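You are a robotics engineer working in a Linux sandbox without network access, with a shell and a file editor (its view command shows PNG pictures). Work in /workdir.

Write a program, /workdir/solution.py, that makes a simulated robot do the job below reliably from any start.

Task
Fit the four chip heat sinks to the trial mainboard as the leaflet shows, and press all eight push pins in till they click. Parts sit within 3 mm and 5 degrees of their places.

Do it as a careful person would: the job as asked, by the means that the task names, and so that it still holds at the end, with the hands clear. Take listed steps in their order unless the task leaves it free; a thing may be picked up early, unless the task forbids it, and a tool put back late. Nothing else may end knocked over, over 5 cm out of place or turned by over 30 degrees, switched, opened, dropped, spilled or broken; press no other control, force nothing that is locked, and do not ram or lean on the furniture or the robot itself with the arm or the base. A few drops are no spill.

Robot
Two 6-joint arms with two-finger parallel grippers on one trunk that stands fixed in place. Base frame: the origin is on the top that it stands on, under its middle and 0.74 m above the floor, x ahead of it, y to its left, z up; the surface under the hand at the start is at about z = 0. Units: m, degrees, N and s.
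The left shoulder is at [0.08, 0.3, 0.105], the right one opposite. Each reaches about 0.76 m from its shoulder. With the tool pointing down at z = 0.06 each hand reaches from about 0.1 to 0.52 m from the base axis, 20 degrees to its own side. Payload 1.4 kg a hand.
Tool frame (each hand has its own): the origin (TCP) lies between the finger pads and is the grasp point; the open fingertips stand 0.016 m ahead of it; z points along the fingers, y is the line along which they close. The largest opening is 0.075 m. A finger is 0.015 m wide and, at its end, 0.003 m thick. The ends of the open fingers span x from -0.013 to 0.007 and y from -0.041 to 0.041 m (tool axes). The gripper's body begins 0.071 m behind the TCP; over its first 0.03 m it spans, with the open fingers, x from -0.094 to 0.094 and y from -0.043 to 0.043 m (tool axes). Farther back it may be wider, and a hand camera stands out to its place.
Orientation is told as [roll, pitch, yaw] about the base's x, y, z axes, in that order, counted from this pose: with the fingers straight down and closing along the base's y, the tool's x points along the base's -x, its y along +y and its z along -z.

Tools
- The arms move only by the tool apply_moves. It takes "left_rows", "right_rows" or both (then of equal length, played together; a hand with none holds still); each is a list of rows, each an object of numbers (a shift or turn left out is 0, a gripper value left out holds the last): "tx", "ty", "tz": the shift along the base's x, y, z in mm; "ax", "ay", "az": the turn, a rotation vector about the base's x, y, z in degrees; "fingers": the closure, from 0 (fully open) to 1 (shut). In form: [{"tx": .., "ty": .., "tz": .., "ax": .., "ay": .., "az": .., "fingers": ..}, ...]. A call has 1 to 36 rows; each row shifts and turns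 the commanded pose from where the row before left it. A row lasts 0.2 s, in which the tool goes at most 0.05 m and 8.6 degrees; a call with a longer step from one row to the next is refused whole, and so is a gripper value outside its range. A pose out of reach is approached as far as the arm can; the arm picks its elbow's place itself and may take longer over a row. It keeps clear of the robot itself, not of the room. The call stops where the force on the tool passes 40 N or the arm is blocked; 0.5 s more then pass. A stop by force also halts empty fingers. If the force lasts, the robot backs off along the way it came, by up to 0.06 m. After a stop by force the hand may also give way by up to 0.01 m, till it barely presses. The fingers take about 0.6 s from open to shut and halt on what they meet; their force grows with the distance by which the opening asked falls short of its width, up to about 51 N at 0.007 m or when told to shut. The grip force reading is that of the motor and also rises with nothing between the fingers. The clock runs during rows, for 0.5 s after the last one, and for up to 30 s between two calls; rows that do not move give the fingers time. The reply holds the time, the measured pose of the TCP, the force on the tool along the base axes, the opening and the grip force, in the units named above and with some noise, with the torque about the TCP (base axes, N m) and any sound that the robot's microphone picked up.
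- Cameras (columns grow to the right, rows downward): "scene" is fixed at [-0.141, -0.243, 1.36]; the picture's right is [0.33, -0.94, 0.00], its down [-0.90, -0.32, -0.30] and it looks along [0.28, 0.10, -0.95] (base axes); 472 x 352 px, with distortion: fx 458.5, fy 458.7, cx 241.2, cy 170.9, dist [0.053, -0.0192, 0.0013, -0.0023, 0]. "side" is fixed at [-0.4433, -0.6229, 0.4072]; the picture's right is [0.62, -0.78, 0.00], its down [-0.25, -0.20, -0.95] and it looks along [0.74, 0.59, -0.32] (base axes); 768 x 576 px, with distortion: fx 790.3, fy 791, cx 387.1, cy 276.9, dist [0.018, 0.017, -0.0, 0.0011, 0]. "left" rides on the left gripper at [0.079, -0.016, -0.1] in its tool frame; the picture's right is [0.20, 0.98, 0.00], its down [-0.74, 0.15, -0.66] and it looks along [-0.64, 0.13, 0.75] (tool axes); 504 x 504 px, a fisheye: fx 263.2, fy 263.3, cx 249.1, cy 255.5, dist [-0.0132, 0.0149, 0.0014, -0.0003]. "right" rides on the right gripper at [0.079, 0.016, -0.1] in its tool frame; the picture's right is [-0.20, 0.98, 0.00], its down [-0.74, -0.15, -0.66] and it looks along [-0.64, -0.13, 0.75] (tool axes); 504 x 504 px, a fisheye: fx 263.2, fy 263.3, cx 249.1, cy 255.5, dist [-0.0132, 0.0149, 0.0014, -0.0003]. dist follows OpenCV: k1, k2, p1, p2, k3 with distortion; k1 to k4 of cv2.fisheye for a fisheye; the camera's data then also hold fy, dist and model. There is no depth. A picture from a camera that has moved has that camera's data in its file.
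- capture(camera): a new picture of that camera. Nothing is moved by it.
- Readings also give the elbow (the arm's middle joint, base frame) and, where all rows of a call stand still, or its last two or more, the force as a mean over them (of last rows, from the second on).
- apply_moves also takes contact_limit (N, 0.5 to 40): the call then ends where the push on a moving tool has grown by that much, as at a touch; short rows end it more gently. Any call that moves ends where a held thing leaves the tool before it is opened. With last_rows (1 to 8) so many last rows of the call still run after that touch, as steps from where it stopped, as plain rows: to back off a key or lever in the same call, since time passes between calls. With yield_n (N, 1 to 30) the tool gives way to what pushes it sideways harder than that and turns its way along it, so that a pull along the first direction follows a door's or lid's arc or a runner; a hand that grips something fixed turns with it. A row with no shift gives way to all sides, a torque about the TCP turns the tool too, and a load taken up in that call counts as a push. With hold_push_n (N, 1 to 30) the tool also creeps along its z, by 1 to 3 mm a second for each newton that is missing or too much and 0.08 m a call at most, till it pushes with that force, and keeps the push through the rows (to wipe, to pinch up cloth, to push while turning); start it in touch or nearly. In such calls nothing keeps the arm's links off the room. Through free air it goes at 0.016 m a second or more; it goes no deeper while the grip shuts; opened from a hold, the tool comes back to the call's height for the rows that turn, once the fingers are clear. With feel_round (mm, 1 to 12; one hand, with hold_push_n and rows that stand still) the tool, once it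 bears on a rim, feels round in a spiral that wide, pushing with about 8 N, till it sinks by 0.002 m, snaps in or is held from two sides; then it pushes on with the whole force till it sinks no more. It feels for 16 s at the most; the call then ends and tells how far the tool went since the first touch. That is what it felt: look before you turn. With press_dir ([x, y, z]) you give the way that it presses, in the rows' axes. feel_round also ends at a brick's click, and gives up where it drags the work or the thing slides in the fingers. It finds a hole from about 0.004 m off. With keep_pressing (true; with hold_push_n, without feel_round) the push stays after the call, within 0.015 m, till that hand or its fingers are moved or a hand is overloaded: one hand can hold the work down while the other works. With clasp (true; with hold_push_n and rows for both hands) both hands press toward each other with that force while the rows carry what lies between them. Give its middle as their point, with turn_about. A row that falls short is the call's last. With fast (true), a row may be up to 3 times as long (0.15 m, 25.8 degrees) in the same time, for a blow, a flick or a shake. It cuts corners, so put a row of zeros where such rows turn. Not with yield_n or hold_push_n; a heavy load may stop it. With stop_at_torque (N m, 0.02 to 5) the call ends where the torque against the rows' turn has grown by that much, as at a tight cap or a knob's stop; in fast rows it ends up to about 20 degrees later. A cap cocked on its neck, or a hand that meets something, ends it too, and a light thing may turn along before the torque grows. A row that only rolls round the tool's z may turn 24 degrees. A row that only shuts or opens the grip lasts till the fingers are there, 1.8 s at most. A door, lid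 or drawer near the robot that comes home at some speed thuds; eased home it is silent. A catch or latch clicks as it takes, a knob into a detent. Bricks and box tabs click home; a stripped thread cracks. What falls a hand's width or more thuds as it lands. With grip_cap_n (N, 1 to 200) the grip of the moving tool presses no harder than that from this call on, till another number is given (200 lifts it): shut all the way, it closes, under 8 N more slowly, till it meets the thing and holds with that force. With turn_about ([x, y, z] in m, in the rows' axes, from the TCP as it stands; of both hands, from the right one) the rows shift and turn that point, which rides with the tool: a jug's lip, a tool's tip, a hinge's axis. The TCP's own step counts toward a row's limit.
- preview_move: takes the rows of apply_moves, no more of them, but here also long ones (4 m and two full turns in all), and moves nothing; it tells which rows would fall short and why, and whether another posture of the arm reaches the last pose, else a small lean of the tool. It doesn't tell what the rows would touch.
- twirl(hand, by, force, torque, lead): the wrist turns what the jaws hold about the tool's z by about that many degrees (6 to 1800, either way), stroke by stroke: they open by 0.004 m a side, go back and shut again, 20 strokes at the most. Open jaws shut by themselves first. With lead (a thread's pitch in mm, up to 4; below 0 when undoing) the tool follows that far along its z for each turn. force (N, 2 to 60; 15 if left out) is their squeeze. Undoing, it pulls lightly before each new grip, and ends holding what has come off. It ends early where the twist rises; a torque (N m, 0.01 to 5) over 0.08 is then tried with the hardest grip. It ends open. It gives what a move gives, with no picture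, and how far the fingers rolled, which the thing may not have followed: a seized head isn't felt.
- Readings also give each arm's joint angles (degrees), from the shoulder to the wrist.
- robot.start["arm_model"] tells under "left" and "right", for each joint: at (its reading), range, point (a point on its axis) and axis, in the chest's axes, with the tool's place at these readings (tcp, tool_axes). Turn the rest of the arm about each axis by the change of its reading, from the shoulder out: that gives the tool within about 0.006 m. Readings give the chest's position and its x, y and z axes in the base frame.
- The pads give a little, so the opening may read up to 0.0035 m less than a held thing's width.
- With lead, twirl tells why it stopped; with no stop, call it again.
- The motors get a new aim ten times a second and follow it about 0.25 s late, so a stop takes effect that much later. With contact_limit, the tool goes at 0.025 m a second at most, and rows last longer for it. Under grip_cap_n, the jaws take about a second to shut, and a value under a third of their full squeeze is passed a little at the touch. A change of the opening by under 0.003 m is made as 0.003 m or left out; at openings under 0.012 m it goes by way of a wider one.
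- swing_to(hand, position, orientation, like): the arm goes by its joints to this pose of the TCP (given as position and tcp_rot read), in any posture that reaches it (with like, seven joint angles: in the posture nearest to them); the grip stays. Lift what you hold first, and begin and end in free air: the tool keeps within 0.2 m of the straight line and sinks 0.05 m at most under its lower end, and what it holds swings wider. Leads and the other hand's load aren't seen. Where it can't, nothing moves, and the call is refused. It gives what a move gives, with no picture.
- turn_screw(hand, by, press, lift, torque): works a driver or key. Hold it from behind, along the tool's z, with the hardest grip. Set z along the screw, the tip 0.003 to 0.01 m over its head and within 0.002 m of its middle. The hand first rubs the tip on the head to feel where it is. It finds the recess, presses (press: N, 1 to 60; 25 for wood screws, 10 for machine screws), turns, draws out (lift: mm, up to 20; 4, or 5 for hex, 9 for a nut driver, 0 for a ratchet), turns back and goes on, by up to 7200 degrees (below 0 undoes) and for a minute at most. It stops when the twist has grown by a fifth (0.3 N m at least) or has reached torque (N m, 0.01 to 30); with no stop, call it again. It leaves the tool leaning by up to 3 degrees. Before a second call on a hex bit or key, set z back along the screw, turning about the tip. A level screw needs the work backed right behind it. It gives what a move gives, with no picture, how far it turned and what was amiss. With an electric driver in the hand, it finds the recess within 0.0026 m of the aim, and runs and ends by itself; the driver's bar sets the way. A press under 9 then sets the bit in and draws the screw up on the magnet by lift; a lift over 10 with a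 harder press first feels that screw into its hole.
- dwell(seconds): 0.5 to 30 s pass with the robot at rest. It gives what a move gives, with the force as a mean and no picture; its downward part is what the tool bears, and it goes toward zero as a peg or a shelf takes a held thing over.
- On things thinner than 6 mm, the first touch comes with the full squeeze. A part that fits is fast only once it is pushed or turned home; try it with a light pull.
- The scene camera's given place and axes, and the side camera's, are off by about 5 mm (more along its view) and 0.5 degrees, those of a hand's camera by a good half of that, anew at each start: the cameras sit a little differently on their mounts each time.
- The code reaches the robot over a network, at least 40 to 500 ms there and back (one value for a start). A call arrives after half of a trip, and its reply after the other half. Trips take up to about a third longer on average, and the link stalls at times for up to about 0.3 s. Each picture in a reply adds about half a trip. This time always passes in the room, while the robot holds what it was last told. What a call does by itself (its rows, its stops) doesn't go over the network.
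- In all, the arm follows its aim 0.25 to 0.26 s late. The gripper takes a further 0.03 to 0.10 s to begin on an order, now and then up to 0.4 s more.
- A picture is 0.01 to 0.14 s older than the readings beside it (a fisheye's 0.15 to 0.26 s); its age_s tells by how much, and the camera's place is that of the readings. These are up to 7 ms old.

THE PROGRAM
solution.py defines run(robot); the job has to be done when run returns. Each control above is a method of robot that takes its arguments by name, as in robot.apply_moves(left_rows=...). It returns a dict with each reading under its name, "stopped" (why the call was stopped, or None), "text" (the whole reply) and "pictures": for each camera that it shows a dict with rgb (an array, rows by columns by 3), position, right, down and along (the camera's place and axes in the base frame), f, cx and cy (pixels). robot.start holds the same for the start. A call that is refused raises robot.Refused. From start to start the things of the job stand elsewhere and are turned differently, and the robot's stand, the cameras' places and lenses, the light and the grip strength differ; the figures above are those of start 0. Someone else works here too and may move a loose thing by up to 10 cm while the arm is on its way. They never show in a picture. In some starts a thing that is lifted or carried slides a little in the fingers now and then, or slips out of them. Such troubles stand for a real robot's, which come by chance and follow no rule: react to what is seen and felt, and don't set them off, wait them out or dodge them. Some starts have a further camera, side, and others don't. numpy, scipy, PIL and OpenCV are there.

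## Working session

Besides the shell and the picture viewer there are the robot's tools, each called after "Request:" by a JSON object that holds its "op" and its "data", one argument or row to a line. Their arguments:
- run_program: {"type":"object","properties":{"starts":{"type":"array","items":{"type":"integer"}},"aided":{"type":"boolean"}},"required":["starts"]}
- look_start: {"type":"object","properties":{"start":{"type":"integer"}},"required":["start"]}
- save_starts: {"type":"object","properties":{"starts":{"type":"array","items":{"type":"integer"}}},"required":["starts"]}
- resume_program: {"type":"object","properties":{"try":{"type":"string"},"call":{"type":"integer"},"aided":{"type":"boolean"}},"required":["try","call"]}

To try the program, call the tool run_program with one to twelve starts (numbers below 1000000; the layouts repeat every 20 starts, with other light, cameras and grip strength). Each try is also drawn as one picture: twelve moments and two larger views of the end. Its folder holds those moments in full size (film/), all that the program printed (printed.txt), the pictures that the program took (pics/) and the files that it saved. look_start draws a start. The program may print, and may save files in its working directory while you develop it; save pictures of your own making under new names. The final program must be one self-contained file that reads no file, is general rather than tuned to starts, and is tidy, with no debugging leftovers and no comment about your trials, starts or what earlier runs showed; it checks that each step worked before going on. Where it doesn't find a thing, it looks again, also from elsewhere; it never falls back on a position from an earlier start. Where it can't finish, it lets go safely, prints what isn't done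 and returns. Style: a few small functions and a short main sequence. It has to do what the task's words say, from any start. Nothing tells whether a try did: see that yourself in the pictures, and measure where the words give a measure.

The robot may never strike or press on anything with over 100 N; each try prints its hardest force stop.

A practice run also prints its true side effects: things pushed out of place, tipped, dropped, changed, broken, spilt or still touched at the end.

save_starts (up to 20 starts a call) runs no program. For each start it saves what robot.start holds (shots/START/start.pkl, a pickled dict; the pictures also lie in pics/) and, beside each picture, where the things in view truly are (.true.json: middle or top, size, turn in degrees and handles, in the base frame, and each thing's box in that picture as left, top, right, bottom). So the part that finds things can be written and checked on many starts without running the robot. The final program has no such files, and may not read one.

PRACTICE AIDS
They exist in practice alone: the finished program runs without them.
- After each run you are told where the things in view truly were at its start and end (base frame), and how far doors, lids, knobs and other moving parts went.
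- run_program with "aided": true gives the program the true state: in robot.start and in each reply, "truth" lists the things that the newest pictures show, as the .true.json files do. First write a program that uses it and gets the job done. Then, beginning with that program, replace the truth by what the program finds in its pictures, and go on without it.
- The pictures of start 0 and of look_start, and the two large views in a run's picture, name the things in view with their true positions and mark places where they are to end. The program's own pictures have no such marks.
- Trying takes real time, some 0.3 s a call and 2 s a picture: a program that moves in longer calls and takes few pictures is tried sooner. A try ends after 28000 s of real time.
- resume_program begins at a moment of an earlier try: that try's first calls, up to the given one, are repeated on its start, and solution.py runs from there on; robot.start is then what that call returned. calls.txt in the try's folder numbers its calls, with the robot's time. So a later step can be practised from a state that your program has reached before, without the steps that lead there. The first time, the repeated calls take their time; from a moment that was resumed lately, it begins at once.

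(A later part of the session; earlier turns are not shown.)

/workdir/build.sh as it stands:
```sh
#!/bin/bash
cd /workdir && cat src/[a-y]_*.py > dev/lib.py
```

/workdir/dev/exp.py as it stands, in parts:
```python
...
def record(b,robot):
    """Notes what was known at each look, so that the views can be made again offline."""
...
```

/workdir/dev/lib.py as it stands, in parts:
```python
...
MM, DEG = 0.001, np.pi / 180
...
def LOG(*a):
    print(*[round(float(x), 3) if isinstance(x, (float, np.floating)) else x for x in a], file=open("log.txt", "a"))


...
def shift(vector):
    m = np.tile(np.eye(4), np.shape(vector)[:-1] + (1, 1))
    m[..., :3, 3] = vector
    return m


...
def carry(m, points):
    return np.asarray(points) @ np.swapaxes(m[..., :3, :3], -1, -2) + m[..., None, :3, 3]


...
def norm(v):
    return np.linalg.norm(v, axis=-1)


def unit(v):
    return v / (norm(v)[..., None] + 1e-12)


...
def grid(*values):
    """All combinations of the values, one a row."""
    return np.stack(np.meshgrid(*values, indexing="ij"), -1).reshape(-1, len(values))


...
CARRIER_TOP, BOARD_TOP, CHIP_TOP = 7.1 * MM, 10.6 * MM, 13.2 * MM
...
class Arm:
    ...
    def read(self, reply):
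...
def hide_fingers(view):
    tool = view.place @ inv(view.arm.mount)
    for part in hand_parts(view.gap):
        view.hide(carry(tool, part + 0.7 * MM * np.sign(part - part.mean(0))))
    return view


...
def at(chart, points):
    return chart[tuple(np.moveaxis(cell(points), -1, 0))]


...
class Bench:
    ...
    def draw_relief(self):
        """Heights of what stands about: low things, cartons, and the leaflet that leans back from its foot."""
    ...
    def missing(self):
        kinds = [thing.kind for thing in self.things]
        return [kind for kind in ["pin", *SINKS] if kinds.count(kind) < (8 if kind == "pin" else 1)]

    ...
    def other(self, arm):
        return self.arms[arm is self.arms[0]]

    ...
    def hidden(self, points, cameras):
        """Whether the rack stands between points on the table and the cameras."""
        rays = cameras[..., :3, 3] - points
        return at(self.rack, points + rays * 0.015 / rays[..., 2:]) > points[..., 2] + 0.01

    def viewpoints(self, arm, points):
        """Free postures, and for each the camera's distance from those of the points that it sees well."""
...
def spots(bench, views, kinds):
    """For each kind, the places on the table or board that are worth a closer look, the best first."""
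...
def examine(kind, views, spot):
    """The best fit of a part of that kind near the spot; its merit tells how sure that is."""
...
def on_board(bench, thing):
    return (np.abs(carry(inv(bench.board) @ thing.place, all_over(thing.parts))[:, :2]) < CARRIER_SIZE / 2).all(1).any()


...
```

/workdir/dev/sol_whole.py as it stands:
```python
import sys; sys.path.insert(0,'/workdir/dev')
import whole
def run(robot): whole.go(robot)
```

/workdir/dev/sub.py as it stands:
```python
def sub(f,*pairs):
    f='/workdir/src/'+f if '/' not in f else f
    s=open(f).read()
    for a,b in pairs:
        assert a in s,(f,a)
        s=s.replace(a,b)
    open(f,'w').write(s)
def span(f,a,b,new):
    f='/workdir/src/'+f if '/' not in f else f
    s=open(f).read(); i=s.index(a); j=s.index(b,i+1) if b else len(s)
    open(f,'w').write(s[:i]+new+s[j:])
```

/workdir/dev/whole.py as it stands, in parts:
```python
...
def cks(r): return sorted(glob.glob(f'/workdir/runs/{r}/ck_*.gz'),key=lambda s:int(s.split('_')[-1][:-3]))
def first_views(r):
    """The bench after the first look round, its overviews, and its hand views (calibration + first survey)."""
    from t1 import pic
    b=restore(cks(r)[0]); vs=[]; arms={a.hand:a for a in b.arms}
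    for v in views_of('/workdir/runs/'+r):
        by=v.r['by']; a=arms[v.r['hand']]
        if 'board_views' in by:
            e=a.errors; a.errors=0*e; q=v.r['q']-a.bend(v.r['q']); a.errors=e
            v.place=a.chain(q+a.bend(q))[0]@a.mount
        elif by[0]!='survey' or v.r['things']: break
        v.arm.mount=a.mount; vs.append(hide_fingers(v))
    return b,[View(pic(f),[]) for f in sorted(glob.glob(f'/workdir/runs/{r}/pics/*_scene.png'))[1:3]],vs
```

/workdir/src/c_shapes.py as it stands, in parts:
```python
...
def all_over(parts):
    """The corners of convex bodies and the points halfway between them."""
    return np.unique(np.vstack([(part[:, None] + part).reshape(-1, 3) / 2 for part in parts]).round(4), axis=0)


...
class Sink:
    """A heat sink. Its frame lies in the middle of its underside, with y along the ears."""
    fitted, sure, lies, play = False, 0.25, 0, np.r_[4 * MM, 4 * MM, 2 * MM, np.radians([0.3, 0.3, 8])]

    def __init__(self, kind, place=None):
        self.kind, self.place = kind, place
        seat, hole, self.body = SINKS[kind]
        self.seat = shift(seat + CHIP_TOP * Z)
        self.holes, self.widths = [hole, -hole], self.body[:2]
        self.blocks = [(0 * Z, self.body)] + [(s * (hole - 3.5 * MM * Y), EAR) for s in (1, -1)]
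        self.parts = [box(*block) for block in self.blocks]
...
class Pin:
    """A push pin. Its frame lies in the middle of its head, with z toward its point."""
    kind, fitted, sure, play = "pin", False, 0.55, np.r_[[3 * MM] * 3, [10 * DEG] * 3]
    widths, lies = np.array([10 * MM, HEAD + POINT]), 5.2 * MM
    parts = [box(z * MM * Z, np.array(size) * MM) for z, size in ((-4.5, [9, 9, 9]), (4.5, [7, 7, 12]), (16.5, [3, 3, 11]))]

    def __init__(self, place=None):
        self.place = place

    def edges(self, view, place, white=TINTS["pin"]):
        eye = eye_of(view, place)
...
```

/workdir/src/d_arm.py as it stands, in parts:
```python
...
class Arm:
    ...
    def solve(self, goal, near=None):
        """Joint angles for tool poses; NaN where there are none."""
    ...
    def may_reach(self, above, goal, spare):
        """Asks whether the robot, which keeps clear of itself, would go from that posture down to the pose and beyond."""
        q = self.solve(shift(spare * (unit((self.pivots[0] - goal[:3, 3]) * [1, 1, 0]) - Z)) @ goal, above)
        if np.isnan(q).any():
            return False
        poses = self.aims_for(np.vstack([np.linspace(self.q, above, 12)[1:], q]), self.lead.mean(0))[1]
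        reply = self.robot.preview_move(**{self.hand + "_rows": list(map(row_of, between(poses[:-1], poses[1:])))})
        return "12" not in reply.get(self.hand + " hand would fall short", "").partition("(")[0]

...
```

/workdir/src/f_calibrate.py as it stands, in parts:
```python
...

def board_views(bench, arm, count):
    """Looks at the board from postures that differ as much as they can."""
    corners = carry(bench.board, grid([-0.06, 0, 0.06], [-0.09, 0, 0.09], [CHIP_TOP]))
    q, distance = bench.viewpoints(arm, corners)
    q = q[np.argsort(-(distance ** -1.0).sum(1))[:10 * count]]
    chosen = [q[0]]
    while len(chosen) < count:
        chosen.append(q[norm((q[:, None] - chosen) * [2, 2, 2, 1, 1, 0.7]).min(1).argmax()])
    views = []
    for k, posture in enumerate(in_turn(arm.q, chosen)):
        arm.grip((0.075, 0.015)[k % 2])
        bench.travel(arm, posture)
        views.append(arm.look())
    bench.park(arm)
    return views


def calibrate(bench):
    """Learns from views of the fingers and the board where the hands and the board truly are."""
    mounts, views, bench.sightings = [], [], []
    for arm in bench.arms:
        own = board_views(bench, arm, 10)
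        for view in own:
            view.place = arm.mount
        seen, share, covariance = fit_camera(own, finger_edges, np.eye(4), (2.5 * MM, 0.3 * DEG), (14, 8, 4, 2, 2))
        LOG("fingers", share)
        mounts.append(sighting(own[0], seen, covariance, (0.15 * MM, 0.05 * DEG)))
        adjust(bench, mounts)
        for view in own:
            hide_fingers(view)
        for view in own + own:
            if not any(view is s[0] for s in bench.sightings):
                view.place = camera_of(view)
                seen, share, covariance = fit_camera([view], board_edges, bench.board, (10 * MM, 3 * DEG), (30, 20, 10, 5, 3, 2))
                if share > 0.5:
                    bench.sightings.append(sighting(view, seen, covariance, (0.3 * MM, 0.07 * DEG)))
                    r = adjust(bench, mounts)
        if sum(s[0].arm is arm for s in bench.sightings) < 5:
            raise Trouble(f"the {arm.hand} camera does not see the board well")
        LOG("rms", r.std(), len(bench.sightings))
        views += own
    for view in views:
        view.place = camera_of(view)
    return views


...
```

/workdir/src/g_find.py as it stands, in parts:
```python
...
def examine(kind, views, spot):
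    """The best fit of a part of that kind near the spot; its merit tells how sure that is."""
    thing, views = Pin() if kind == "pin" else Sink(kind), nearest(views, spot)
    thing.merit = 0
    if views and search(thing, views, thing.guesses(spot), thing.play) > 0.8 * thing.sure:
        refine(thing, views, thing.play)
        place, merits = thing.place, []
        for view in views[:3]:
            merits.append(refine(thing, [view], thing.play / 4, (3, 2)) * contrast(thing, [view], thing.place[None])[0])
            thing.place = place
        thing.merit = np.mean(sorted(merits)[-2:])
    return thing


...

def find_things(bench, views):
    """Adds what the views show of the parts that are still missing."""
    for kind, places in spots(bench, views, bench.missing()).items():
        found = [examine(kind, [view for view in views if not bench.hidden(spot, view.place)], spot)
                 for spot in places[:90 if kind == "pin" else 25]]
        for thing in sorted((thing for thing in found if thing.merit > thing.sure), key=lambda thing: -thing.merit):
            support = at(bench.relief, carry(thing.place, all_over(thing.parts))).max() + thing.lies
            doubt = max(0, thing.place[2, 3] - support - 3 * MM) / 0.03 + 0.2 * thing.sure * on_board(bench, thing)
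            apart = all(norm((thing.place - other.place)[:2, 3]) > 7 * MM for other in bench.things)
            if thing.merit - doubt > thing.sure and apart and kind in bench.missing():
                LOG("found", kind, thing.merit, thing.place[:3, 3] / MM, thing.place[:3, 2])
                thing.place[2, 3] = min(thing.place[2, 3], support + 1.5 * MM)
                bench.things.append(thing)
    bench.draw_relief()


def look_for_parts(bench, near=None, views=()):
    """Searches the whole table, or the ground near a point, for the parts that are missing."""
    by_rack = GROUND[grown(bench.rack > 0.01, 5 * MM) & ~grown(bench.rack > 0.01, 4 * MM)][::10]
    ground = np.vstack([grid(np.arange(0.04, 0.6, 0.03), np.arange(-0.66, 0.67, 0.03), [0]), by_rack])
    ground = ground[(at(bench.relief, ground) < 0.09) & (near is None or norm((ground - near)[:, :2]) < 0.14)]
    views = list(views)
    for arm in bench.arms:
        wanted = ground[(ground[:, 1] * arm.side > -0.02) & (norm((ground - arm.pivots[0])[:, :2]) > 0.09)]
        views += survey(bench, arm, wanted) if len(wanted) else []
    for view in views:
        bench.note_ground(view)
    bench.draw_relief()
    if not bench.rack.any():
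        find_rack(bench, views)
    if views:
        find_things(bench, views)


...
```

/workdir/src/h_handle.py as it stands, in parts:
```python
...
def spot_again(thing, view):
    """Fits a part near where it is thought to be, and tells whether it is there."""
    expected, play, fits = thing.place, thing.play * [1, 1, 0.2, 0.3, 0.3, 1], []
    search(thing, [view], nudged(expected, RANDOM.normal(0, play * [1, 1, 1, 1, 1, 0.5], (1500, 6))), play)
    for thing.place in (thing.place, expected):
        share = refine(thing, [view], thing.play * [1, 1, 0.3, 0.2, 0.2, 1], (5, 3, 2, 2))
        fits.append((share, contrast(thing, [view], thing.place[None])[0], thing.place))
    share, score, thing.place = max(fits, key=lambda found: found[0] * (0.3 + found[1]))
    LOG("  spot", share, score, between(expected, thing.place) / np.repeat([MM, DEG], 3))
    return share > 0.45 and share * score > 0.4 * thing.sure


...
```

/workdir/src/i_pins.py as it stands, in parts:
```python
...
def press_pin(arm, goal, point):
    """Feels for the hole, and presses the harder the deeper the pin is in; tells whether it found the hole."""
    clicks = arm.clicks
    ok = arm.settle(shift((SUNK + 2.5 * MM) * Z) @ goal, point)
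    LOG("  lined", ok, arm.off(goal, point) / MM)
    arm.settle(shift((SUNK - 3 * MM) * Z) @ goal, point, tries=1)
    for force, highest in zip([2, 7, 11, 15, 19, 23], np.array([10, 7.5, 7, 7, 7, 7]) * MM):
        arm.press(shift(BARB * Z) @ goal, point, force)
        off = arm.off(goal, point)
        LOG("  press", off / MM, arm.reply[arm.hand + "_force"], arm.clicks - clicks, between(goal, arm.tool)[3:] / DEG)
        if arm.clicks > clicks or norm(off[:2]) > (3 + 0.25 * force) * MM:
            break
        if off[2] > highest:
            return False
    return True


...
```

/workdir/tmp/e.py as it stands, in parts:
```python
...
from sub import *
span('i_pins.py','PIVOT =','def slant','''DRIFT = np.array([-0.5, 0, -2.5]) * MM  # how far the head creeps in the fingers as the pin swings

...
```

```bash
cd /workdir && python - <<'E'
import sys; sys.path.insert(0,'dev')
from sub import *
sub('h_handle.py',("return share > 0.45 and share * score > 0.4 * thing.sure","return share > 0.45 and share * (0.3 + score) > 0.25"))
sub('d_arm.py',('''        q = self.solve(shift(spare * (unit((self.pivots[0] - goal[:3, 3]) * [1, 1, 0]) - Z)) @ goal, above)
''','''        q = self.solve(shift(spare * (np.array([X, Y, -X, -Y]) - Z)) @ goal, above)
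'''),('''down to the pose and beyond."""''','''down to the pose and round it."""'''),
('''        return "12" not in reply.get(self.hand + " hand would fall short", "").partition("(")[0]''',
'''        short = reply.get(self.hand + " hand would fall short", "").partition("(")[0]
        return not any(str(row) in short for row in range(12, 16))'''))
sub('i_pins.py',("(3 + 0.25 * force) * MM","(4 + 0.2 * force) * MM"))
sub('f_calibrate.py',('''def board_views(bench, arm, count):
    """Looks at the board from postures that differ as much as they can."""
    corners = carry(bench.board, grid([-0.06, 0, 0.06], [-0.09, 0, 0.09], [CHIP_TOP]))
    q, distance = bench.viewpoints(arm, corners)
''','''def close_views(bench, arm, points, count):
    """Looks at the points from near by, in postures that differ as much as they can."""
    q, distance = bench.viewpoints(arm, points)
'''),("own = board_views(bench, arm, 10)","own = close_views(bench, arm, carry(bench.board, grid([-0.06, 0, 0.06], [-0.09, 0, 0.09], [CHIP_TOP])), 10)"))
E
./build.sh; sed -i "s/'board_views' in by/'board_views' in by or 'calibrate' in by/" dev/whole.py; grep -n "by" dev/exp.py | head; grep -h "fall short" runs/057_start53/*.txt | cut -c1-300 | sed 's/.*fall short/fall short/' | sort | uniq -c | sort -rn | head -8; ls runs/057_start50/ck_* | head -30 | tr '\n' ' '
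```

```text
26:        r=dict(n=robot.n,by=names,lens={k:x for k,x in v.lens.items() if k!='rgb'},place=v.place,gap=v.gap,hand=arm.hand,mount=arm.mount,tool=arm.tool,q=arm.q,
31:def views_of(run,by=None):
38:        if by and not set(by.split())&set(r['by']): continue
      1 fall short: row 12 (row 12: the arm would meet the robot's body; short by 0.037 m and 1.0 degrees; no clear posture reaches the last pose from here; it does with the tool turned by [-13.0, -3.0, -7.0] degrees about the b
      1 fall short: row 12 (row 12: the arm would meet the robot's body; short by 0.036 m and 1.0 degrees; no clear posture reaches the last pose from here; it does with the tool turned by [-13.0, -3.0, -7.0] degrees about the b
      1 fall short: row 12 (row 12: the arm would meet the robot's body; short by 0.032 m and 0.0 degrees; no clear posture reaches the last pose from here; it does with the tool turned by [-7.0, -13.0, -5.0] degrees about the b
      1 fall short: row 12 (row 12: the arm would meet the robot's body; short by 0.031 m and 1.0 degrees; no clear posture reaches the last pose from here; it does with the tool turned by [-7.0, -13.0, -5.0] degrees about the b
      1 fall short: row 12 (row 12: the arm would meet the robot's body; short by 0.026 m and 0.0 degrees; no clear posture reaches the last pose from here; it does with the tool turned by [-7.0, -13.0, -5.0] degrees about the b
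      1 fall short: row 12 (row 12: the arm would meet the robot's body; short by 0.01 m and 0.0 degrees; no clear posture reaches the last pose from here; it does with the tool turned by [-12.0, 8.0, -3.0] degrees about the bas
      1 fall short: row 12 (row 12: the arm would meet the robot's body; short by 0.007 m and 0.0 degrees; no clear posture reaches the last pose from here; it does with the tool turned by [-12.0, 8.0, -3.0] degrees about the ba
      1 fall short: row 12 (row 12: the arm would meet the robot's body; short by 0.006 m and 0.0 degrees; no clear posture reaches the last pose from here; it does with the tool turned by [-15.0, -3.0, 0.0] degrees about the base
runs/057_start50/ck_1006.gz runs/057_start50/ck_1097.gz runs/057_start50/ck_1168.gz runs/057_start50/ck_222.gz runs/057_start50/ck_246.gz runs/057_start50/ck_280.gz runs/057_start50/ck_313.gz runs/057_start50/ck_340.gz runs/057_start50/ck_367.gz runs/057_start50/ck_419.gz runs/057_start50/ck_478.gz runs/057_start50/ck_528.gz runs/057_start50/ck_573.gz runs/057_start50/ck_644.gz runs/057_start50/ck_729.gz runs/057_start50/ck_757.gz runs/057_start50/ck_838.gz runs/057_start50/ck_882.gz runs/057_start50/ck_979.gz runs/057_start50/ck_994.gz 
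```

```bash
cd /workdir && grep -h "fall short" runs/05*/*.txt | sed 's/.*fall short/fall short/' | cut -d'(' -f1 | sort | uniq -c | sort -rn | head -12; grep -n "found\|search\|TROUBLE\|==" runs/057_start50/log.txt | cut -c1-130 | head -50; sed -n 15,45p dev/exp.py
```

```text
    770 fall short: row 10, 11, 12 
    228 fall short: row 11, 12 
    149 fall short: row 12 
      8 fall short: row 7, 8, 9, 10, 11, 12 
      4 fall short: row 6, 7, 8, 9, 10, 11, 12 
7:found pin 0.936 [ 317.94 -385.82    5.85] [ 0.97  0.22 -0.1 ]
8:found pin 0.93 [ 241.91 -184.71    4.  ] [ 0.95  0.29 -0.08]
9:found pin 0.928 [ 392.21 -209.44    3.3 ] [-0.75  0.66 -0.04]
10:found pin 0.918 [ 430.82 -222.76    5.3 ] [ 0.87  0.48 -0.1 ]
11:found pin 0.893 [279.48 -32.54  15.03] [-0.04  1.   -0.05]
12:found pin 0.874 [ 468.56 -331.23    7.13] [-0.16 -0.98 -0.09]
13:found pin 0.868 [ 249.85 -305.79    9.75] [-0.94 -0.17 -0.29]
14:found black 0.744 [524.13 286.88  -0.31] [-0.  0.  1.]
15:found gold 0.782 [340.2  249.27   1.1 ] [ 0. -0.  1.]
16:found blue 0.614 [160.82 146.96  -1.89] [-0.01 -0.01  1.  ]
17:found silver 0.564 [185.08  39.49   0.64] [ 0. -0.  1.]
18:search ['pin'] None
20:== clear_board call 222 cpu 64
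29:== fit_sink black call 246 cpu 66
42:== fit_sink gold call 280 cpu 69
55:== fit_sink blue call 313 cpu 71
68:== fit_sink silver call 340 cpu 73
81:== fit_pin call 367 cpu 75
99:== fit_pin call 419 cpu 80
117:== fit_pin call 478 cpu 85
136:== fit_pin call 528 cpu 90
152:== fit_pin call 573 cpu 93
177:== fit_pin call 644 cpu 100
202:== fit_pin call 729 cpu 105
213:TROUBLE the pin part is no longer where it was
214:== stand_back call 757 cpu 113
216:search ['pin'] [0.2  0.04 0.  ]
217:found pin 0.856 [202.6   34.62   6.49] [ 0.87 -0.49 -0.11]
218:search ['pin'] None
219:== clear_board call 838 cpu 135
220:== fit_sink black call 838 cpu 135
221:== fit_sink gold call 838 cpu 135
222:== fit_sink blue call 838 cpu 135
223:== fit_sink silver call 838 cpu 135
224:== fit_pin call 838 cpu 135
240:== fit_pin call 882 cpu 137
241:TROUBLE no more pins are in sight
242:== stand_back call 882 cpu 137
243:search ['pin'] [0.2  0.03 0.01]
244:search ['pin'] None
246:== clear_board call 979 cpu 157
247:== fit_sink black call 979 cpu 157
248:== fit_sink gold call 979 cpu 157
249:== fit_sink blue call 979 cpu 157
250:== fit_sink silver call 979 cpu 157
251:== fit_pin call 979 cpu 157
252:TROUBLE no more pins are in sight
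253:== stand_back call 979 cpu 158
254:search ['pin'] [0.2  0.03 0.01]
255:found pin 0.558 [-94.65   2.67  -1.44] [-0.87  0.49  0.02]
    x=min(c,key=lambda x:norm(np.array(x['centre'])-near)); return x['centre'],x['yaw'],x['tilt']
import copy, glob, json, lib
REC=[]
def record(b,robot):
    """Notes what was known at each look, so that the views can be made again offline."""
    look=Arm.look
    def noted(arm):
        v=look(arm); f=sys._getframe(1)
        names=[]
        while f and len(names)<3: names.append(f.f_code.co_name); f=f.f_back
        thing=sys._getframe(1).f_locals.get('thing')
        r=dict(n=robot.n,by=names,lens={k:x for k,x in v.lens.items() if k!='rgb'},place=v.place,gap=v.gap,hand=arm.hand,mount=arm.mount,tool=arm.tool,q=arm.q,
               load=copy.copy(arm.load),thing=copy.copy(thing),things=[copy.copy(t) for t in b.things],board=b.board,truth=robot.__dict__.get('last'))
        pickle.dump(r,open('rec.pkl','ab')); return v
    Arm.look=noted
class FakeArm: pass
def views_of(run,by=None):
    casts={'left':[],'right':[]}; rs=[]; f=open(run+'/rec.pkl','rb')
    try:
        while True: rs.append(pickle.load(f))
    except EOFError: pass
    fs=sorted(glob.glob(run+'/pics/*_left.png')+glob.glob(run+'/pics/*_right.png'),key=lambda s:int(s.split('/')[-1].split('_')[0]))[-len(rs):]
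    for r,name in zip(rs,fs):
        if by and not set(by.split())&set(r['by']): continue
        assert r['hand'] in name
        v=View(dict(r['lens'],rgb=cv2.imread(name)[...,::-1].copy()),casts[r['hand']],r['place']); v.gap=r['gap']; v.arm=a=FakeArm(); v.r=r; v.name=name
        a.mount,a.tool,a.hand,a.load,a.gap=r['mount'],r['tool'],r['hand'],r['load'],r['gap']
        yield v
def true_alpha(robot,a):
    c=tr(robot,'pin',a.tool[:3,3]); al=np.radians(np.arange(-10,100,0.5)); e=abs(np.arccos(-(a.tool@spin(np.outer(al,Y)))[:,2,2])/DEG-c[2])
    return [round(x/DEG) for k,x in enumerate(al[1:-1],1) if e[k]<min(e[k-1],e[k+1])]
```

```bash
cd /workdir && cat > dev/t29.py <<'E'
import sys; sys.path+=['/workdir/dev','/workdir']
from whole import *; from t1 import *
def test(robot,r):
    call=int(cks(r)[0].split('_')[-1][:-3])
    b,ov,vs=first_views(r); robot=Tap(robot); robot.n=call; b.robot=robot
    for a in b.arms: a.robot=robot; a.__dict__.setdefault('aim_known',True)
    record(b,robot)
    tr=[t for v in vs for t in (v.r['truth'] or []) if 'pin' in t['name']]; tr=np.unique(np.array([t['centre'] for t in tr]).round(3),axis=0)
    out=[]
    for s in spots(b,vs,['pin'])['pin'][:90]:
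        t=examine('pin',[v for v in vs if not b.hidden(s,v.place)],s)
        d=norm((tr-carry(t.place,[0.01*Z]))[:,:2]) if t.merit else None
        if t.merit>0.3: out.append((t.merit,d.min()<0.012,t))
    out.sort(key=lambda o:-o[0]); kept=[]
    for o in out:
        if all(norm((o[2].place-k[2].place)[:2,3])>0.007 for k in kept): kept.append(o)
    T=[o for o in kept if o[1]]; F=[o for o in kept if not o[1]]
    for m,true,t in T[5:9]+F[:6]:
        p=t.place[:3,3]; arm=b.arms[int(p[1]<0)]
        vv=[hide_fingers(v) for v in close_views(b,arm,p[None],3)]
        u=examine('pin',vv,p*[1,1,0]+Z*max(0,p[2]-0.006))
        LOG('T' if true else 'F','b'*int(on_board(b,t)),(p/MM).round(),m,u.merit,[round(float(norm(v.place[:3,3]-p)),2) for v in vv],(u.place[:3,3]/MM).round() if u.merit else '')
E
cat > solution.py <<'E'
import sys; sys.path.insert(0,'/workdir/dev')
import t29, numpy as np, glob
def run(robot):
    t29.test(robot,open('/workdir/dev/which').read().strip())
E
echo 057_start50 > dev/which; for r in 057_start5{0,1,2,3} 055_start4{6,7,8,9}; do echo $r $(ls runs/$r/ck_* | sed 's/.*ck_//;s/.gz//' | sort -n | head -1); done
```

```text
057_start50 222
057_start51 156
057_start52 162
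057_start53 158
055_start46 217
055_start47 158
055_start48 158
055_start49 162
```

Request:
{"op": "resume_program", "data": {
  "try": "057_start50",
  "call": 222
}}

```text
start 50: the program ran to its end; ended at 712 s after 128 calls; force stops 0; side effects: none; picture: runs/058_start50/film.png
truly, at the start (base frame, m): chip heat sink middle [0.529, 0.284, 0.013], turned 57.0 degrees; chip heat sink middle [0.346, 0.247, 0.009], turned -36.0 degrees; chip heat sink middle [0.167, 0.146, 0.012], turned -145.0 degrees; chip heat sink middle [0.19, 0.039, 0.008], turned -50.0 degrees; push pin middle [0.33, -0.383, 0.004], turned -61.0 degrees; push pin middle [0.255, -0.182, 0.004], turned 89.0 degrees; push pin middle [0.467, 0.011, 0.008], turned -13.0 degrees; push pin middle [0.469, -0.344, 0.004], turned -26.0 degrees; push pin middle [0.242, -0.308, 0.004], turned -104.0 degrees; push pin middle [0.283, -0.023, 0.015], turned -180.0 degrees; push pin middle [0.442, -0.219, 0.004], turned 28.0 degrees; push pin middle [0.386, -0.203, 0.004], turned 64.0 degrees; carton middle [0.48, -0.505, 0.045], turned 0.0 degrees; carton middle [0.48, 0.525, 0.045], turned 0.0 degrees; trial mainboard leaflet middle [0.615, 0.003, 0.133], turned -93.0 degrees
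truly, at the end (base frame, m): chip heat sink middle [0.529, 0.284, 0.013], turned 57.0 degrees; chip heat sink middle [0.346, 0.247, 0.009], turned -36.0 degrees; chip heat sink middle [0.167, 0.146, 0.012], turned -145.0 degrees; chip heat sink middle [0.19, 0.039, 0.008], turned -50.0 degrees; push pin middle [0.33, -0.383, 0.004], turned -61.0 degrees; push pin middle [0.255, -0.182, 0.004], turned 89.0 degrees; push pin middle [0.467, 0.011, 0.008], turned -13.0 degrees; push pin middle [0.469, -0.344, 0.004], turned -26.0 degrees; push pin middle [0.242, -0.308, 0.004], turned -104.0 degrees; push pin middle [0.283, -0.023, 0.015], turned -180.0 degrees; push pin middle [0.442, -0.219, 0.004], turned 28.0 degrees; push pin middle [0.386, -0.203, 0.004], turned 64.0 degrees; carton middle [0.48, 0.525, 0.045], turned 0.0 degrees; carton middle [0.48, -0.505, 0.045], turned 0.0 degrees; carton middle [0.48, 0.755, 0.045], turned 0.0 degrees
```

```bash
cd /workdir && cat runs/058_start50/log.txt; echo 055_start46 > dev/which
```

```text
anchor True [-1.    1.7  -0.3   0.32  0.22  0.02]
T  [ 250. -306.    9.] 0.879 0.906 [0.2, 0.13, 0.18] [ 251. -308.    6.]
anchor True [ 1.3 -0.9 -0.3  0.   0.  -0.1]
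T  [ 468. -334.    8.] 0.733 0.913 [0.23, 0.24, 0.16] [ 471. -331.    5.]
T b [453.  15.  14.] 0.639 0.799 [0.14, 0.16, 0.18] [454.  15.  13.]
F b [405.  23.  14.] 0.468 0.327 [0.2, 0.19, 0.13] [406.  23.  12.]
F b [402. -25.  14.] 0.419 0.255 [0.19, 0.13, 0.2] [402. -26.  15.]
anchor True [-0.8  -1.1   1.   -0.18 -0.13 -0.06]
F b [317. -94.  12.] 0.416 0.252 [0.18, 0.15, 0.12] [318. -95.  16.]
F b [317.  35.  13.] 0.37 0.356 [0.13, 0.19, 0.15] [317.  35.  12.]
F  [-44. -17.   7.] 0.35 0 [0.47, 0.64, 0.26] 
F b [311.  97.  12.] 0.328 0.265 [0.19, 0.14, 0.17] [310.  96.  13.]
```

Request:
{"op": "resume_program", "data": {
  "try": "055_start46",
  "call": 217
}}

```text
start 46: the program ran to its end; ended at 742 s after 132 calls; force stops 0; side effects: none; picture: runs/059_start46/film.png
truly, at the start (base frame, m): chip heat sink middle [0.123, 0.435, 0.013], turned 131.0 degrees; chip heat sink middle [0.353, 0.571, 0.009], turned -85.0 degrees; chip heat sink middle [0.277, 0.459, 0.012], turned 117.0 degrees; chip heat sink middle [0.185, 0.226, 0.008], turned -111.0 degrees; push pin middle [0.117, -0.025, 0.004], turned 28.0 degrees; push pin middle [0.179, 0.001, 0.004], turned 158.0 degrees; push pin middle [0.563, 0.073, 0.004], turned -10.0 degrees; push pin middle [0.244, 0.176, 0.004], turned -23.0 degrees; push pin middle [0.439, -0.09, 0.004], turned 158.0 degrees; push pin middle [0.357, 0.075, 0.005], turned 41.0 degrees; push pin middle [0.252, 0.04, 0.004], turned 26.0 degrees; push pin middle [0.381, 0.013, 0.004], turned 80.0 degrees; carton middle [0.48, -0.255, 0.045], turned 0.0 degrees; trial mainboard leaflet middle [0.587, 0.364, 0.133], turned -80.0 degrees; carton middle [0.607, -0.35, 0.51], turned -90.0 degrees
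truly, at the end (base frame, m): chip heat sink middle [0.123, 0.435, 0.013], turned 131.0 degrees; chip heat sink middle [0.353, 0.571, 0.009], turned -85.0 degrees; chip heat sink middle [0.277, 0.459, 0.012], turned 117.0 degrees; chip heat sink middle [0.185, 0.226, 0.008], turned -111.0 degrees; push pin middle [0.117, -0.025, 0.004], turned 28.0 degrees; push pin middle [0.179, 0.001, 0.004], turned 158.0 degrees; push pin middle [0.563, 0.073, 0.004], turned -10.0 degrees; push pin middle [0.244, 0.176, 0.004], turned -23.0 degrees; push pin middle [0.439, -0.09, 0.004], turned 158.0 degrees; push pin middle [0.357, 0.075, 0.005], turned 41.0 degrees; push pin middle [0.252, 0.04, 0.004], turned 26.0 degrees; push pin middle [0.381, 0.013, 0.004], turned 80.0 degrees; carton middle [0.48, 0.775, 0.045], turned 0.0 degrees
```

```bash
cd /workdir && grep -v anchor runs/059_start46/log.txt
```

```text
T  [449. -89.   6.] 0.774 0.936 [0.15, 0.23, 0.22] [450. -90.   6.]
T  [553.  80.   7.] 0.756 0.836 [0.23, 0.13, 0.23] [554.  80.   4.]
T  [382.   9.  10.] 0.558 0.79 [0.19, 0.12, 0.16] [380.   7.   6.]
F  [200. 270.   2.] 0.605 0.136 [0.19, 0.2, 0.16] [201. 270.   5.]
F b [410. 275.  15.] 0.433 0.333 [0.19, 0.11, 0.16] [410. 275.  14.]
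F b [322. 242.  12.] 0.403 0.349 [0.12, 0.15, 0.19] [321. 244.  10.]
F b [407. 228.  11.] 0.37 0.237 [0.12, 0.17, 0.19] [405. 227.  17.]
F b [391. 351.  13.] 0.36 0.173 [0.1, 0.19, 0.14] [392. 350.  16.]
F b [399. 162.   9.] 0.341 0.261 [0.18, 0.19, 0.13] [398. 162.  12.]
```

```bash
cd /workdir && python - <<'E'
import sys; sys.path.insert(0,'dev')
from sub import *
sub('c_shapes.py',("False, 0.25, 0, np.r_","False, 0.35, 0, np.r_"),('"pin", False, 0.55,','"pin", False, 0.72,'))
sub('g_find.py',("> 0.8 * thing.sure:\n        refine","> 0.6 * thing.sure:\n        refine"))
span('g_find.py','def find_things(','def look_for_parts','''def support(bench, thing):
    """The greatest height at which the part can lie where it is."""
    return at(bench.relief, carry(thing.place, all_over(thing.parts))).max() + thing.lies + 1.5 * MM


def credit(bench, thing, others=()):
    """How sure it is that the part is there and is none of those that are known: 1 and more is sure."""
    if not thing.merit or any(norm((thing.place - other.place)[:2, 3]) < 7 * MM for other in [*bench.things, *others]):
        return 0
    hover = max(0, thing.place[2, 3] - support(bench, thing) - 1.5 * MM)
    return (thing.merit - hover / 0.03) / thing.sure - 0.15 * on_board(bench, thing)


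def look_closer(bench, thing):
    spot = thing.place[:3, 3] - thing.lies * Z
    views = close_views(bench, bench.arms[int(spot[1] < 0)], spot[None], 3)
    return examine(thing.kind, list(map(hide_fingers, views)), spot)


def find_things(bench, views):
    """Adds what the views show of the parts that are still missing; what is in doubt is looked at from near by."""
    for kind, places in spots(bench, views, bench.missing()).items():
        found = [examine(kind, [view for view in views if not bench.hidden(spot, view.place)], spot)
                 for spot in places[:90 if kind == "pin" else 25]]
        doubted = []
        for thing in sorted(found, key=lambda thing: -credit(bench, thing)):
            if kind not in bench.missing() or credit(bench, thing, doubted) < 0.5 or len(doubted) > 5:
                continue
            if credit(bench, thing) < 1:
                doubted.append(thing)
                thing = look_closer(bench, thing)
                LOG("closer", kind, doubted[-1].merit, thing.merit, doubted[-1].place[:3, 3] / MM)
            if credit(bench, thing) > 0.75:
                LOG("found", kind, thing.merit, thing.place[:3, 3] / MM, thing.place[:3, 2])
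                thing.place[2, 3] = min(thing.place[2, 3], support(bench, thing))
                bench.things.append(thing)
    bench.draw_relief()


''')
E
./build.sh; grep -n "sure" src/*.py | cut -c1-170; cat dev/cl.py; cp dev/sol_whole.py solution.py
```

```text
src/c_shapes.py:78:    fitted, sure, lies, play = False, 0.35, 0, np.r_[4 * MM, 4 * MM, 2 * MM, np.radians([0.3, 0.3, 8])]
src/c_shapes.py:145:    kind, fitted, sure, play = "pin", False, 0.72, np.r_[[3 * MM] * 3, [10 * DEG] * 3]
src/g_find.py:69:    """The best fit of a part of that kind near the spot; its merit tells how sure that is."""
src/g_find.py:72:    if views and search(thing, views, thing.guesses(spot), thing.play) > 0.6 * thing.sure:
src/g_find.py:103:    """How sure it is that the part is there and is none of those that are known: 1 and more is sure."""
src/g_find.py:107:    return (thing.merit - hover / 0.03) / thing.sure - 0.15 * on_board(bench, thing)
src/h_handle.py:145:def measure(arm, edges, guesses, spread, doubt):
src/h_handle.py:267:def measure_sink(arm):
src/h_handle.py:269:    measure(arm, arm.load.edges, guesses, np.r_[1.5 * MM, 0.3 * MM, 1.2 * MM, 0.5 * DEG, 1.2 * DEG, 0.5 * DEG], 0.025)
src/h_handle.py:296:        measure_sink(arm)
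src/i_pins.py:57:def measure_pin(bench, arm):
src/i_pins.py:61:    measure(arm, pin.held_edges, guesses, np.r_[1.5 * MM, 0.2 * MM, 1.5 * MM, 0.5 * DEG, 15 * DEG, 0.5 * DEG], 0.02)
src/i_pins.py:138:        measure_pin(bench, arm)
"""compact log: python dev/cl.py run [from call] [to call]"""
import sys,re
a=int(sys.argv[2]) if len(sys.argv)>2 else 0; z=int(sys.argv[3]) if len(sys.argv)>3 else 1e9
on=a==0; out=''
num=lambda l:[float(x) for x in re.findall(r'-?\d+\.?\d*(?:e-?\d+)?',l)]
last=''
for l in open(f'/workdir/runs/{sys.argv[1]}/log.txt'):
    w=l.split()
    if not w: continue
    n=num(l); k=w[0]
    if k=='==':
        c=int(w[w.index('call')+1]); on=a<=c<z
        if on and (w[1]!='fit_sink'): out+=f'\n[{w[1]} {c}]'
        continue
    if not on or k in('board','fingers') or (k=='down' and w[1] in('True','False')): 
        if on and k=='board' and n[0]<0.45: out+=f' board!{n[0]:.2f}'
        continue
    if k=='found': out+=f' F{w[1]}:{n[0]:.2f}' 
    elif k=='pick': out+=f'\n pick {w[1]} {w[2][0]} #{n[0]:.0f} m{n[1]:.1f} @{n[2]:.0f},{n[3]:.0f},{n[4]:.0f}'
    elif k=='spot': out+=f' s{n[0]:.2f}/{n[1]:.2f}'+(f' moved{n[2]:.0f},{n[3]:.0f}' if max(map(abs,n[2:4]))>3 else '')
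    elif k=='down': out+=f' d{n[0]:.1f},{n[1]:.1f},{n[2]:.1f}' if max(map(abs,n[:3]))>1.5 else ''
    elif k=='held': out+=f' h{n[0]*1000:.0f}:{n[1]:.1f},{n[3]:.1f}'
    elif k=='set': out+=f' SET m{n[0]:.1f} @{n[1]:.0f},{n[2]:.0f}'
    elif k=='seat': out+=f' seat m{max(n):.1f}'
    elif k=='in': out+=f' ih{n[0]:.2f}'+(f'({n[1]:.1f},{n[3]:.1f},{n[5]:.0f}°)' if 'sw' not in out[-7:] else '')
    elif k=='lined': out+=' |' if w[1]=='True' or max(map(abs,n[:2]))<0.8 else f' |({n[0]:.1f},{n[1]:.1f})'
    elif k=='lowered': out+=f'L{n[2]:.1f}'
    elif k=='seated': out+=f' ok{n[0]:.2f}({n[1]:.1f},{n[2]:.1f},{n[3]:.1f},{max(map(abs,n[4:])):.0f}°)'
    elif k=='swing': out+=f' sw{n[0]:.0f}'
    elif k=='pin': out+=f' P{n[1]:.0f}°({n[2]:.1f},{n[4]:.1f})'
    elif k=='insert': out+=f'\n  ins m{n[0]:.1f} @{n[1]:.0f},{n[2]:.0f} e{n[5]:.0f}'
    elif k=='press': out+=f'{" " if last=="press" else ""}{n[2]:.1f}'+(f'/{n[5]:.0f}N' if n[5]>11 else '')+(f'~{(n[3]**2+n[4]**2)**.5:.0f}' if (n[3]**2+n[4]**2)**.5>4 else '')+('*' if n[6] else '')
    elif k=='rack': out+=f' rack{n[0]:.2f}'
    elif k=='anchor': out+=f' A{(n[0]**2+n[1]**2+n[2]**2)**.5:.0f}' if (n[0]**2+n[1]**2+n[2]**2)**.5>3.5 else ''
    elif k=='barred': out+='b'
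    elif k=='rms': out+=f' rms{n[0]:.2f}/{n[1]:.0f}'
    elif k=='touch': out+=f' t{n[0]:.1f}'
    else: out+='\n'+' '.join(w)[:130]
    last=k
print(out)
```

Request:
{"op": "run_program", "data": {
  "starts": [54,55,56,57],
  "aided": true
}}

```text
start 54: the program ran to its end; ended at 1668 s after 871 calls; force stops 0; side effects: none; picture: runs/060_start54/film.png
truly, at the start (base frame, m): chip heat sink middle [0.384, 0.174, 0.013], turned 74.0 degrees; chip heat sink middle [0.17, 0.077, 0.009], turned -55.0 degrees; chip heat sink middle [0.402, 0.301, 0.012], turned -137.0 degrees; chip heat sink middle [0.23, 0.262, 0.008], turned 12.0 degrees; push pin middle [0.49, -0.299, 0.004], turned -69.0 degrees; push pin middle [0.226, -0.152, 0.004], turned 48.0 degrees; push pin middle [0.388, -0.192, 0.008], turned -78.0 degrees; push pin middle [0.41, -0.25, 0.004], turned 171.0 degrees; push pin middle [0.275, -0.318, 0.004], turned -109.0 degrees; push pin middle [0.428, -0.353, 0.004], turned -19.0 degrees; push pin middle [0.265, -0.224, 0.004], turned 50.0 degrees; push pin middle [0.257, -0.087, 0.01], turned 173.0 degrees; carton middle [0.48, 0.475, 0.045], turned 0.0 degrees; carton middle [0.48, -0.555, 0.045], turned 0.0 degrees; trial mainboard leaflet middle [0.599, -0.039, 0.133], turned -94.0 degrees; carton middle [0.48, 0.705, 0.045], turned 0.0 degrees
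truly, at the end (base frame, m): chip heat sink middle [0.4, 0.008, 0.026], turned 90.0 degrees; chip heat sink middle [0.402, -0.11, 0.022], turned -90.0 degrees; chip heat sink middle [0.318, 0.014, 0.025], turned -90.0 degrees; chip heat sink middle [0.32, -0.104, 0.021], turned -90.0 degrees; push pin middle [0.32, -0.146, 0.021], turned 76.0 degrees; push pin middle [0.398, -0.143, 0.021], turned 60.0 degrees; push pin middle [0.409, -0.03, 0.021], turned -158.0 degrees; push pin middle [0.316, 0.045, 0.021], turned -171.0 degrees; push pin middle [0.406, -0.077, 0.021], turned 172.0 degrees; push pin middle [0.391, 0.046, 0.021], turned -165.0 degrees; push pin middle [0.32, -0.062, 0.021], turned 74.0 degrees; push pin middle [0.32, -0.017, 0.021], turned 172.0 degrees; carton middle [0.48, -0.555, 0.045], turned 0.0 degrees; carton middle [0.48, 0.475, 0.045], turned 0.0 degrees; carton middle [0.48, 0.705, 0.045], turned 0.0 degrees
1 troubles; All four sinks are seated and all eight pins have clicked.

start 55: the program ran to its end; ended at 2296 s after 1161 calls; force stops 3, the hardest at 45 N; side effects: none; picture: runs/060_start55/film.png
truly, at the start (base frame, m): chip heat sink middle [0.495, 0.302, 0.013], turned -29.0 degrees; chip heat sink middle [0.185, 0.324, 0.009], turned 25.0 degrees; chip heat sink middle [0.207, 0.188, 0.012], turned -8.0 degrees; chip heat sink middle [0.343, 0.145, 0.008], turned -78.0 degrees; push pin middle [0.27, 0.041, 0.012], turned 106.0 degrees; push pin middle [0.421, -0.352, 0.004], turned -109.0 degrees; push pin middle [0.458, -0.248, 0.004], turned -46.0 degrees; push pin middle [0.331, -0.459, 0.004], turned 84.0 degrees; push pin middle [0.495, 0.028, 0.004], turned 39.0 degrees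; push pin middle [0.474, -0.078, 0.004], turned 11.0 degrees; push pin middle [0.171, -0.167, 0.004], turned -114.0 degrees; push pin middle [0.266, -0.323, 0.004], turned -104.0 degrees; carton middle [0.48, 0.475, 0.045], turned 0.0 degrees; carton middle [0.48, -0.555, 0.045], turned 0.0 degrees; trial mainboard leaflet middle [0.624, -0.04, 0.133], turned -90.0 degrees; carton middle [0.48, 0.705, 0.045], turned 0.0 degrees
truly, at the end (base frame, m): chip heat sink middle [0.4, 0.008, 0.026], turned -90.0 degrees; chip heat sink middle [0.402, -0.11, 0.022], turned 90.0 degrees; chip heat sink middle [0.318, 0.014, 0.025], turned 90.0 degrees; chip heat sink middle [0.32, -0.104, 0.021], turned -90.0 degrees; push pin middle [0.409, -0.03, 0.021], turned -157.0 degrees; push pin middle [0.406, -0.077, 0.021], turned 150.0 degrees; push pin middle [0.32, -0.062, 0.021], turned 74.0 degrees; push pin middle [0.331, -0.459, 0.004], turned 84.0 degrees; push pin middle [0.316, 0.045, 0.021], turned 75.0 degrees; push pin middle [0.398, -0.143, 0.021], turned 106.0 degrees; push pin middle [0.391, 0.046, 0.021], turned 157.0 degrees; push pin middle [0.32, -0.017, 0.021], turned -158.0 degrees; carton middle [0.48, -0.555, 0.045], turned 0.0 degrees; carton middle [0.48, 0.475, 0.045], turned 0.0 degrees; carton middle [0.48, 0.705, 0.045], turned 0.0 degrees
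6 troubles; Not fitted: 1 of the pins

start 56: the program ran to its end; ended at 1625 s after 889 calls; force stops 0; side effects: none; picture: runs/060_start56/film.png
truly, at the start (base frame, m): chip heat sink middle [0.181, 0.208, 0.013], turned -127.0 degrees; chip heat sink middle [0.325, 0.382, 0.009], turned -138.0 degrees; chip heat sink middle [0.368, 0.54, 0.012], turned 171.0 degrees; chip heat sink middle [0.205, 0.426, 0.008], turned -3.0 degrees; push pin middle [0.264, -0.193, 0.004], turned -123.0 degrees; push pin middle [0.213, -0.044, 0.004], turned 132.0 degrees; push pin middle [0.516, -0.082, 0.004], turned -37.0 degrees; push pin middle [0.228, 0.239, 0.004], turned 174.0 degrees; push pin middle [0.21, 0.011, 0.004], turned 102.0 degrees; push pin middle [0.442, -0.092, 0.004], turned 56.0 degrees; push pin middle [0.344, 0.005, 0.004], turned -103.0 degrees; carton middle [0.48, -0.355, 0.045], turned 0.0 degrees; trial mainboard leaflet middle [0.625, 0.176, 0.133], turned -91.0 degrees; carton middle [0.48, 0.675, 0.045], turned 0.0 degrees
truly, at the end (base frame, m): chip heat sink middle [0.4, 0.208, 0.026], turned 90.0 degrees; chip heat sink middle [0.402, 0.09, 0.022], turned 90.0 degrees; chip heat sink middle [0.318, 0.214, 0.025], turned 90.0 degrees; chip heat sink middle [0.32, 0.096, 0.021], turned -90.0 degrees; push pin middle [0.398, 0.057, 0.021], turned -105.0 degrees; push pin middle [0.406, 0.123, 0.021], turned -112.0 degrees; push pin middle [0.409, 0.17, 0.021], turned -158.0 degrees; push pin middle [0.32, 0.138, 0.021], turned 150.0 degrees; push pin middle [0.391, 0.246, 0.021], turned 75.0 degrees; push pin middle [0.32, 0.183, 0.021], turned 165.0 degrees; push pin middle [0.32, 0.054, 0.021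], turned 136.0 degrees; carton middle [0.48, 0.675, 0.045], turned 0.0 degrees; carton middle [0.48, -0.355, 0.045], turned 0.0 degrees
1 troubles; All four sinks are seated and all eight pins have clicked.

start 57: the program ran to its end; ended at 2850 s after 1493 calls; force stops 0; side effects: none; picture: runs/060_start57/film.png
truly, at the start (base frame, m): chip heat sink middle [0.124, 0.049, 0.013], turned 100.0 degrees; chip heat sink middle [0.4, 0.175, 0.009], turned 167.0 degrees; chip heat sink middle [0.194, 0.194, 0.012], turned -48.0 degrees; chip heat sink middle [0.341, 0.312, 0.008], turned 121.0 degrees; push pin middle [0.361, -0.176, 0.004], turned -171.0 degrees; push pin middle [0.448, -0.068, 0.004], turned -108.0 degrees; push pin middle [0.358, -0.307, 0.004], turned 123.0 degrees; push pin middle [0.313, -0.03, 0.015], turned 24.0 degrees; push pin middle [0.415, -0.176, 0.004], turned -7.0 degrees; push pin middle [0.051, -0.147, 0.004], turned -169.0 degrees; push pin middle [0.356, -0.027, 0.018], turned -137.0 degrees; push pin middle [0.175, -0.174, 0.004], turned -12.0 degrees; carton middle [0.43, -0.505, 0.045], turned 0.0 degrees; carton middle [0.43, 0.525, 0.045], turned 0.0 degrees; trial mainboard leaflet middle [0.578, 0.003, 0.133], turned -90.0 degrees
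truly, at the end (base frame, m): chip heat sink middle [0.35, 0.058, 0.026], turned 90.0 degrees; chip heat sink middle [0.143, 0.07, 0.009], turned 119.0 degrees; chip heat sink middle [0.194, 0.194, 0.012], turned -48.0 degrees; chip heat sink middle [0.341, 0.312, 0.008], turned 121.0 degrees; push pin middle [0.361, -0.176, 0.004], turned -171.0 degrees; push pin middle [0.448, -0.068, 0.004], turned -108.0 degrees; push pin middle [0.358, -0.307, 0.004], turned 123.0 degrees; push pin middle [0.109, -0.086, 0.004], turned -176.0 degrees; push pin middle [0.415, -0.176, 0.004], turned -7.0 degrees; push pin middle [0.051, -0.147, 0.004], turned -169.0 degrees; push pin middle [0.356, -0.027, 0.018], turned -135.0 degrees; push pin middle [0.175, -0.174, 0.004], turned -12.0 degrees; carton middle [0.43, 0.525, 0.045], turned 0.0 degrees; carton middle [0.43, -0.505, 0.045], turned 0.0 degrees; carton middle [0.43, 0.755, 0.045], turned 0.0 degrees
5 troubles; Not fitted: the gold sink, the blue sink, the silver sink, 8 of the pins
```

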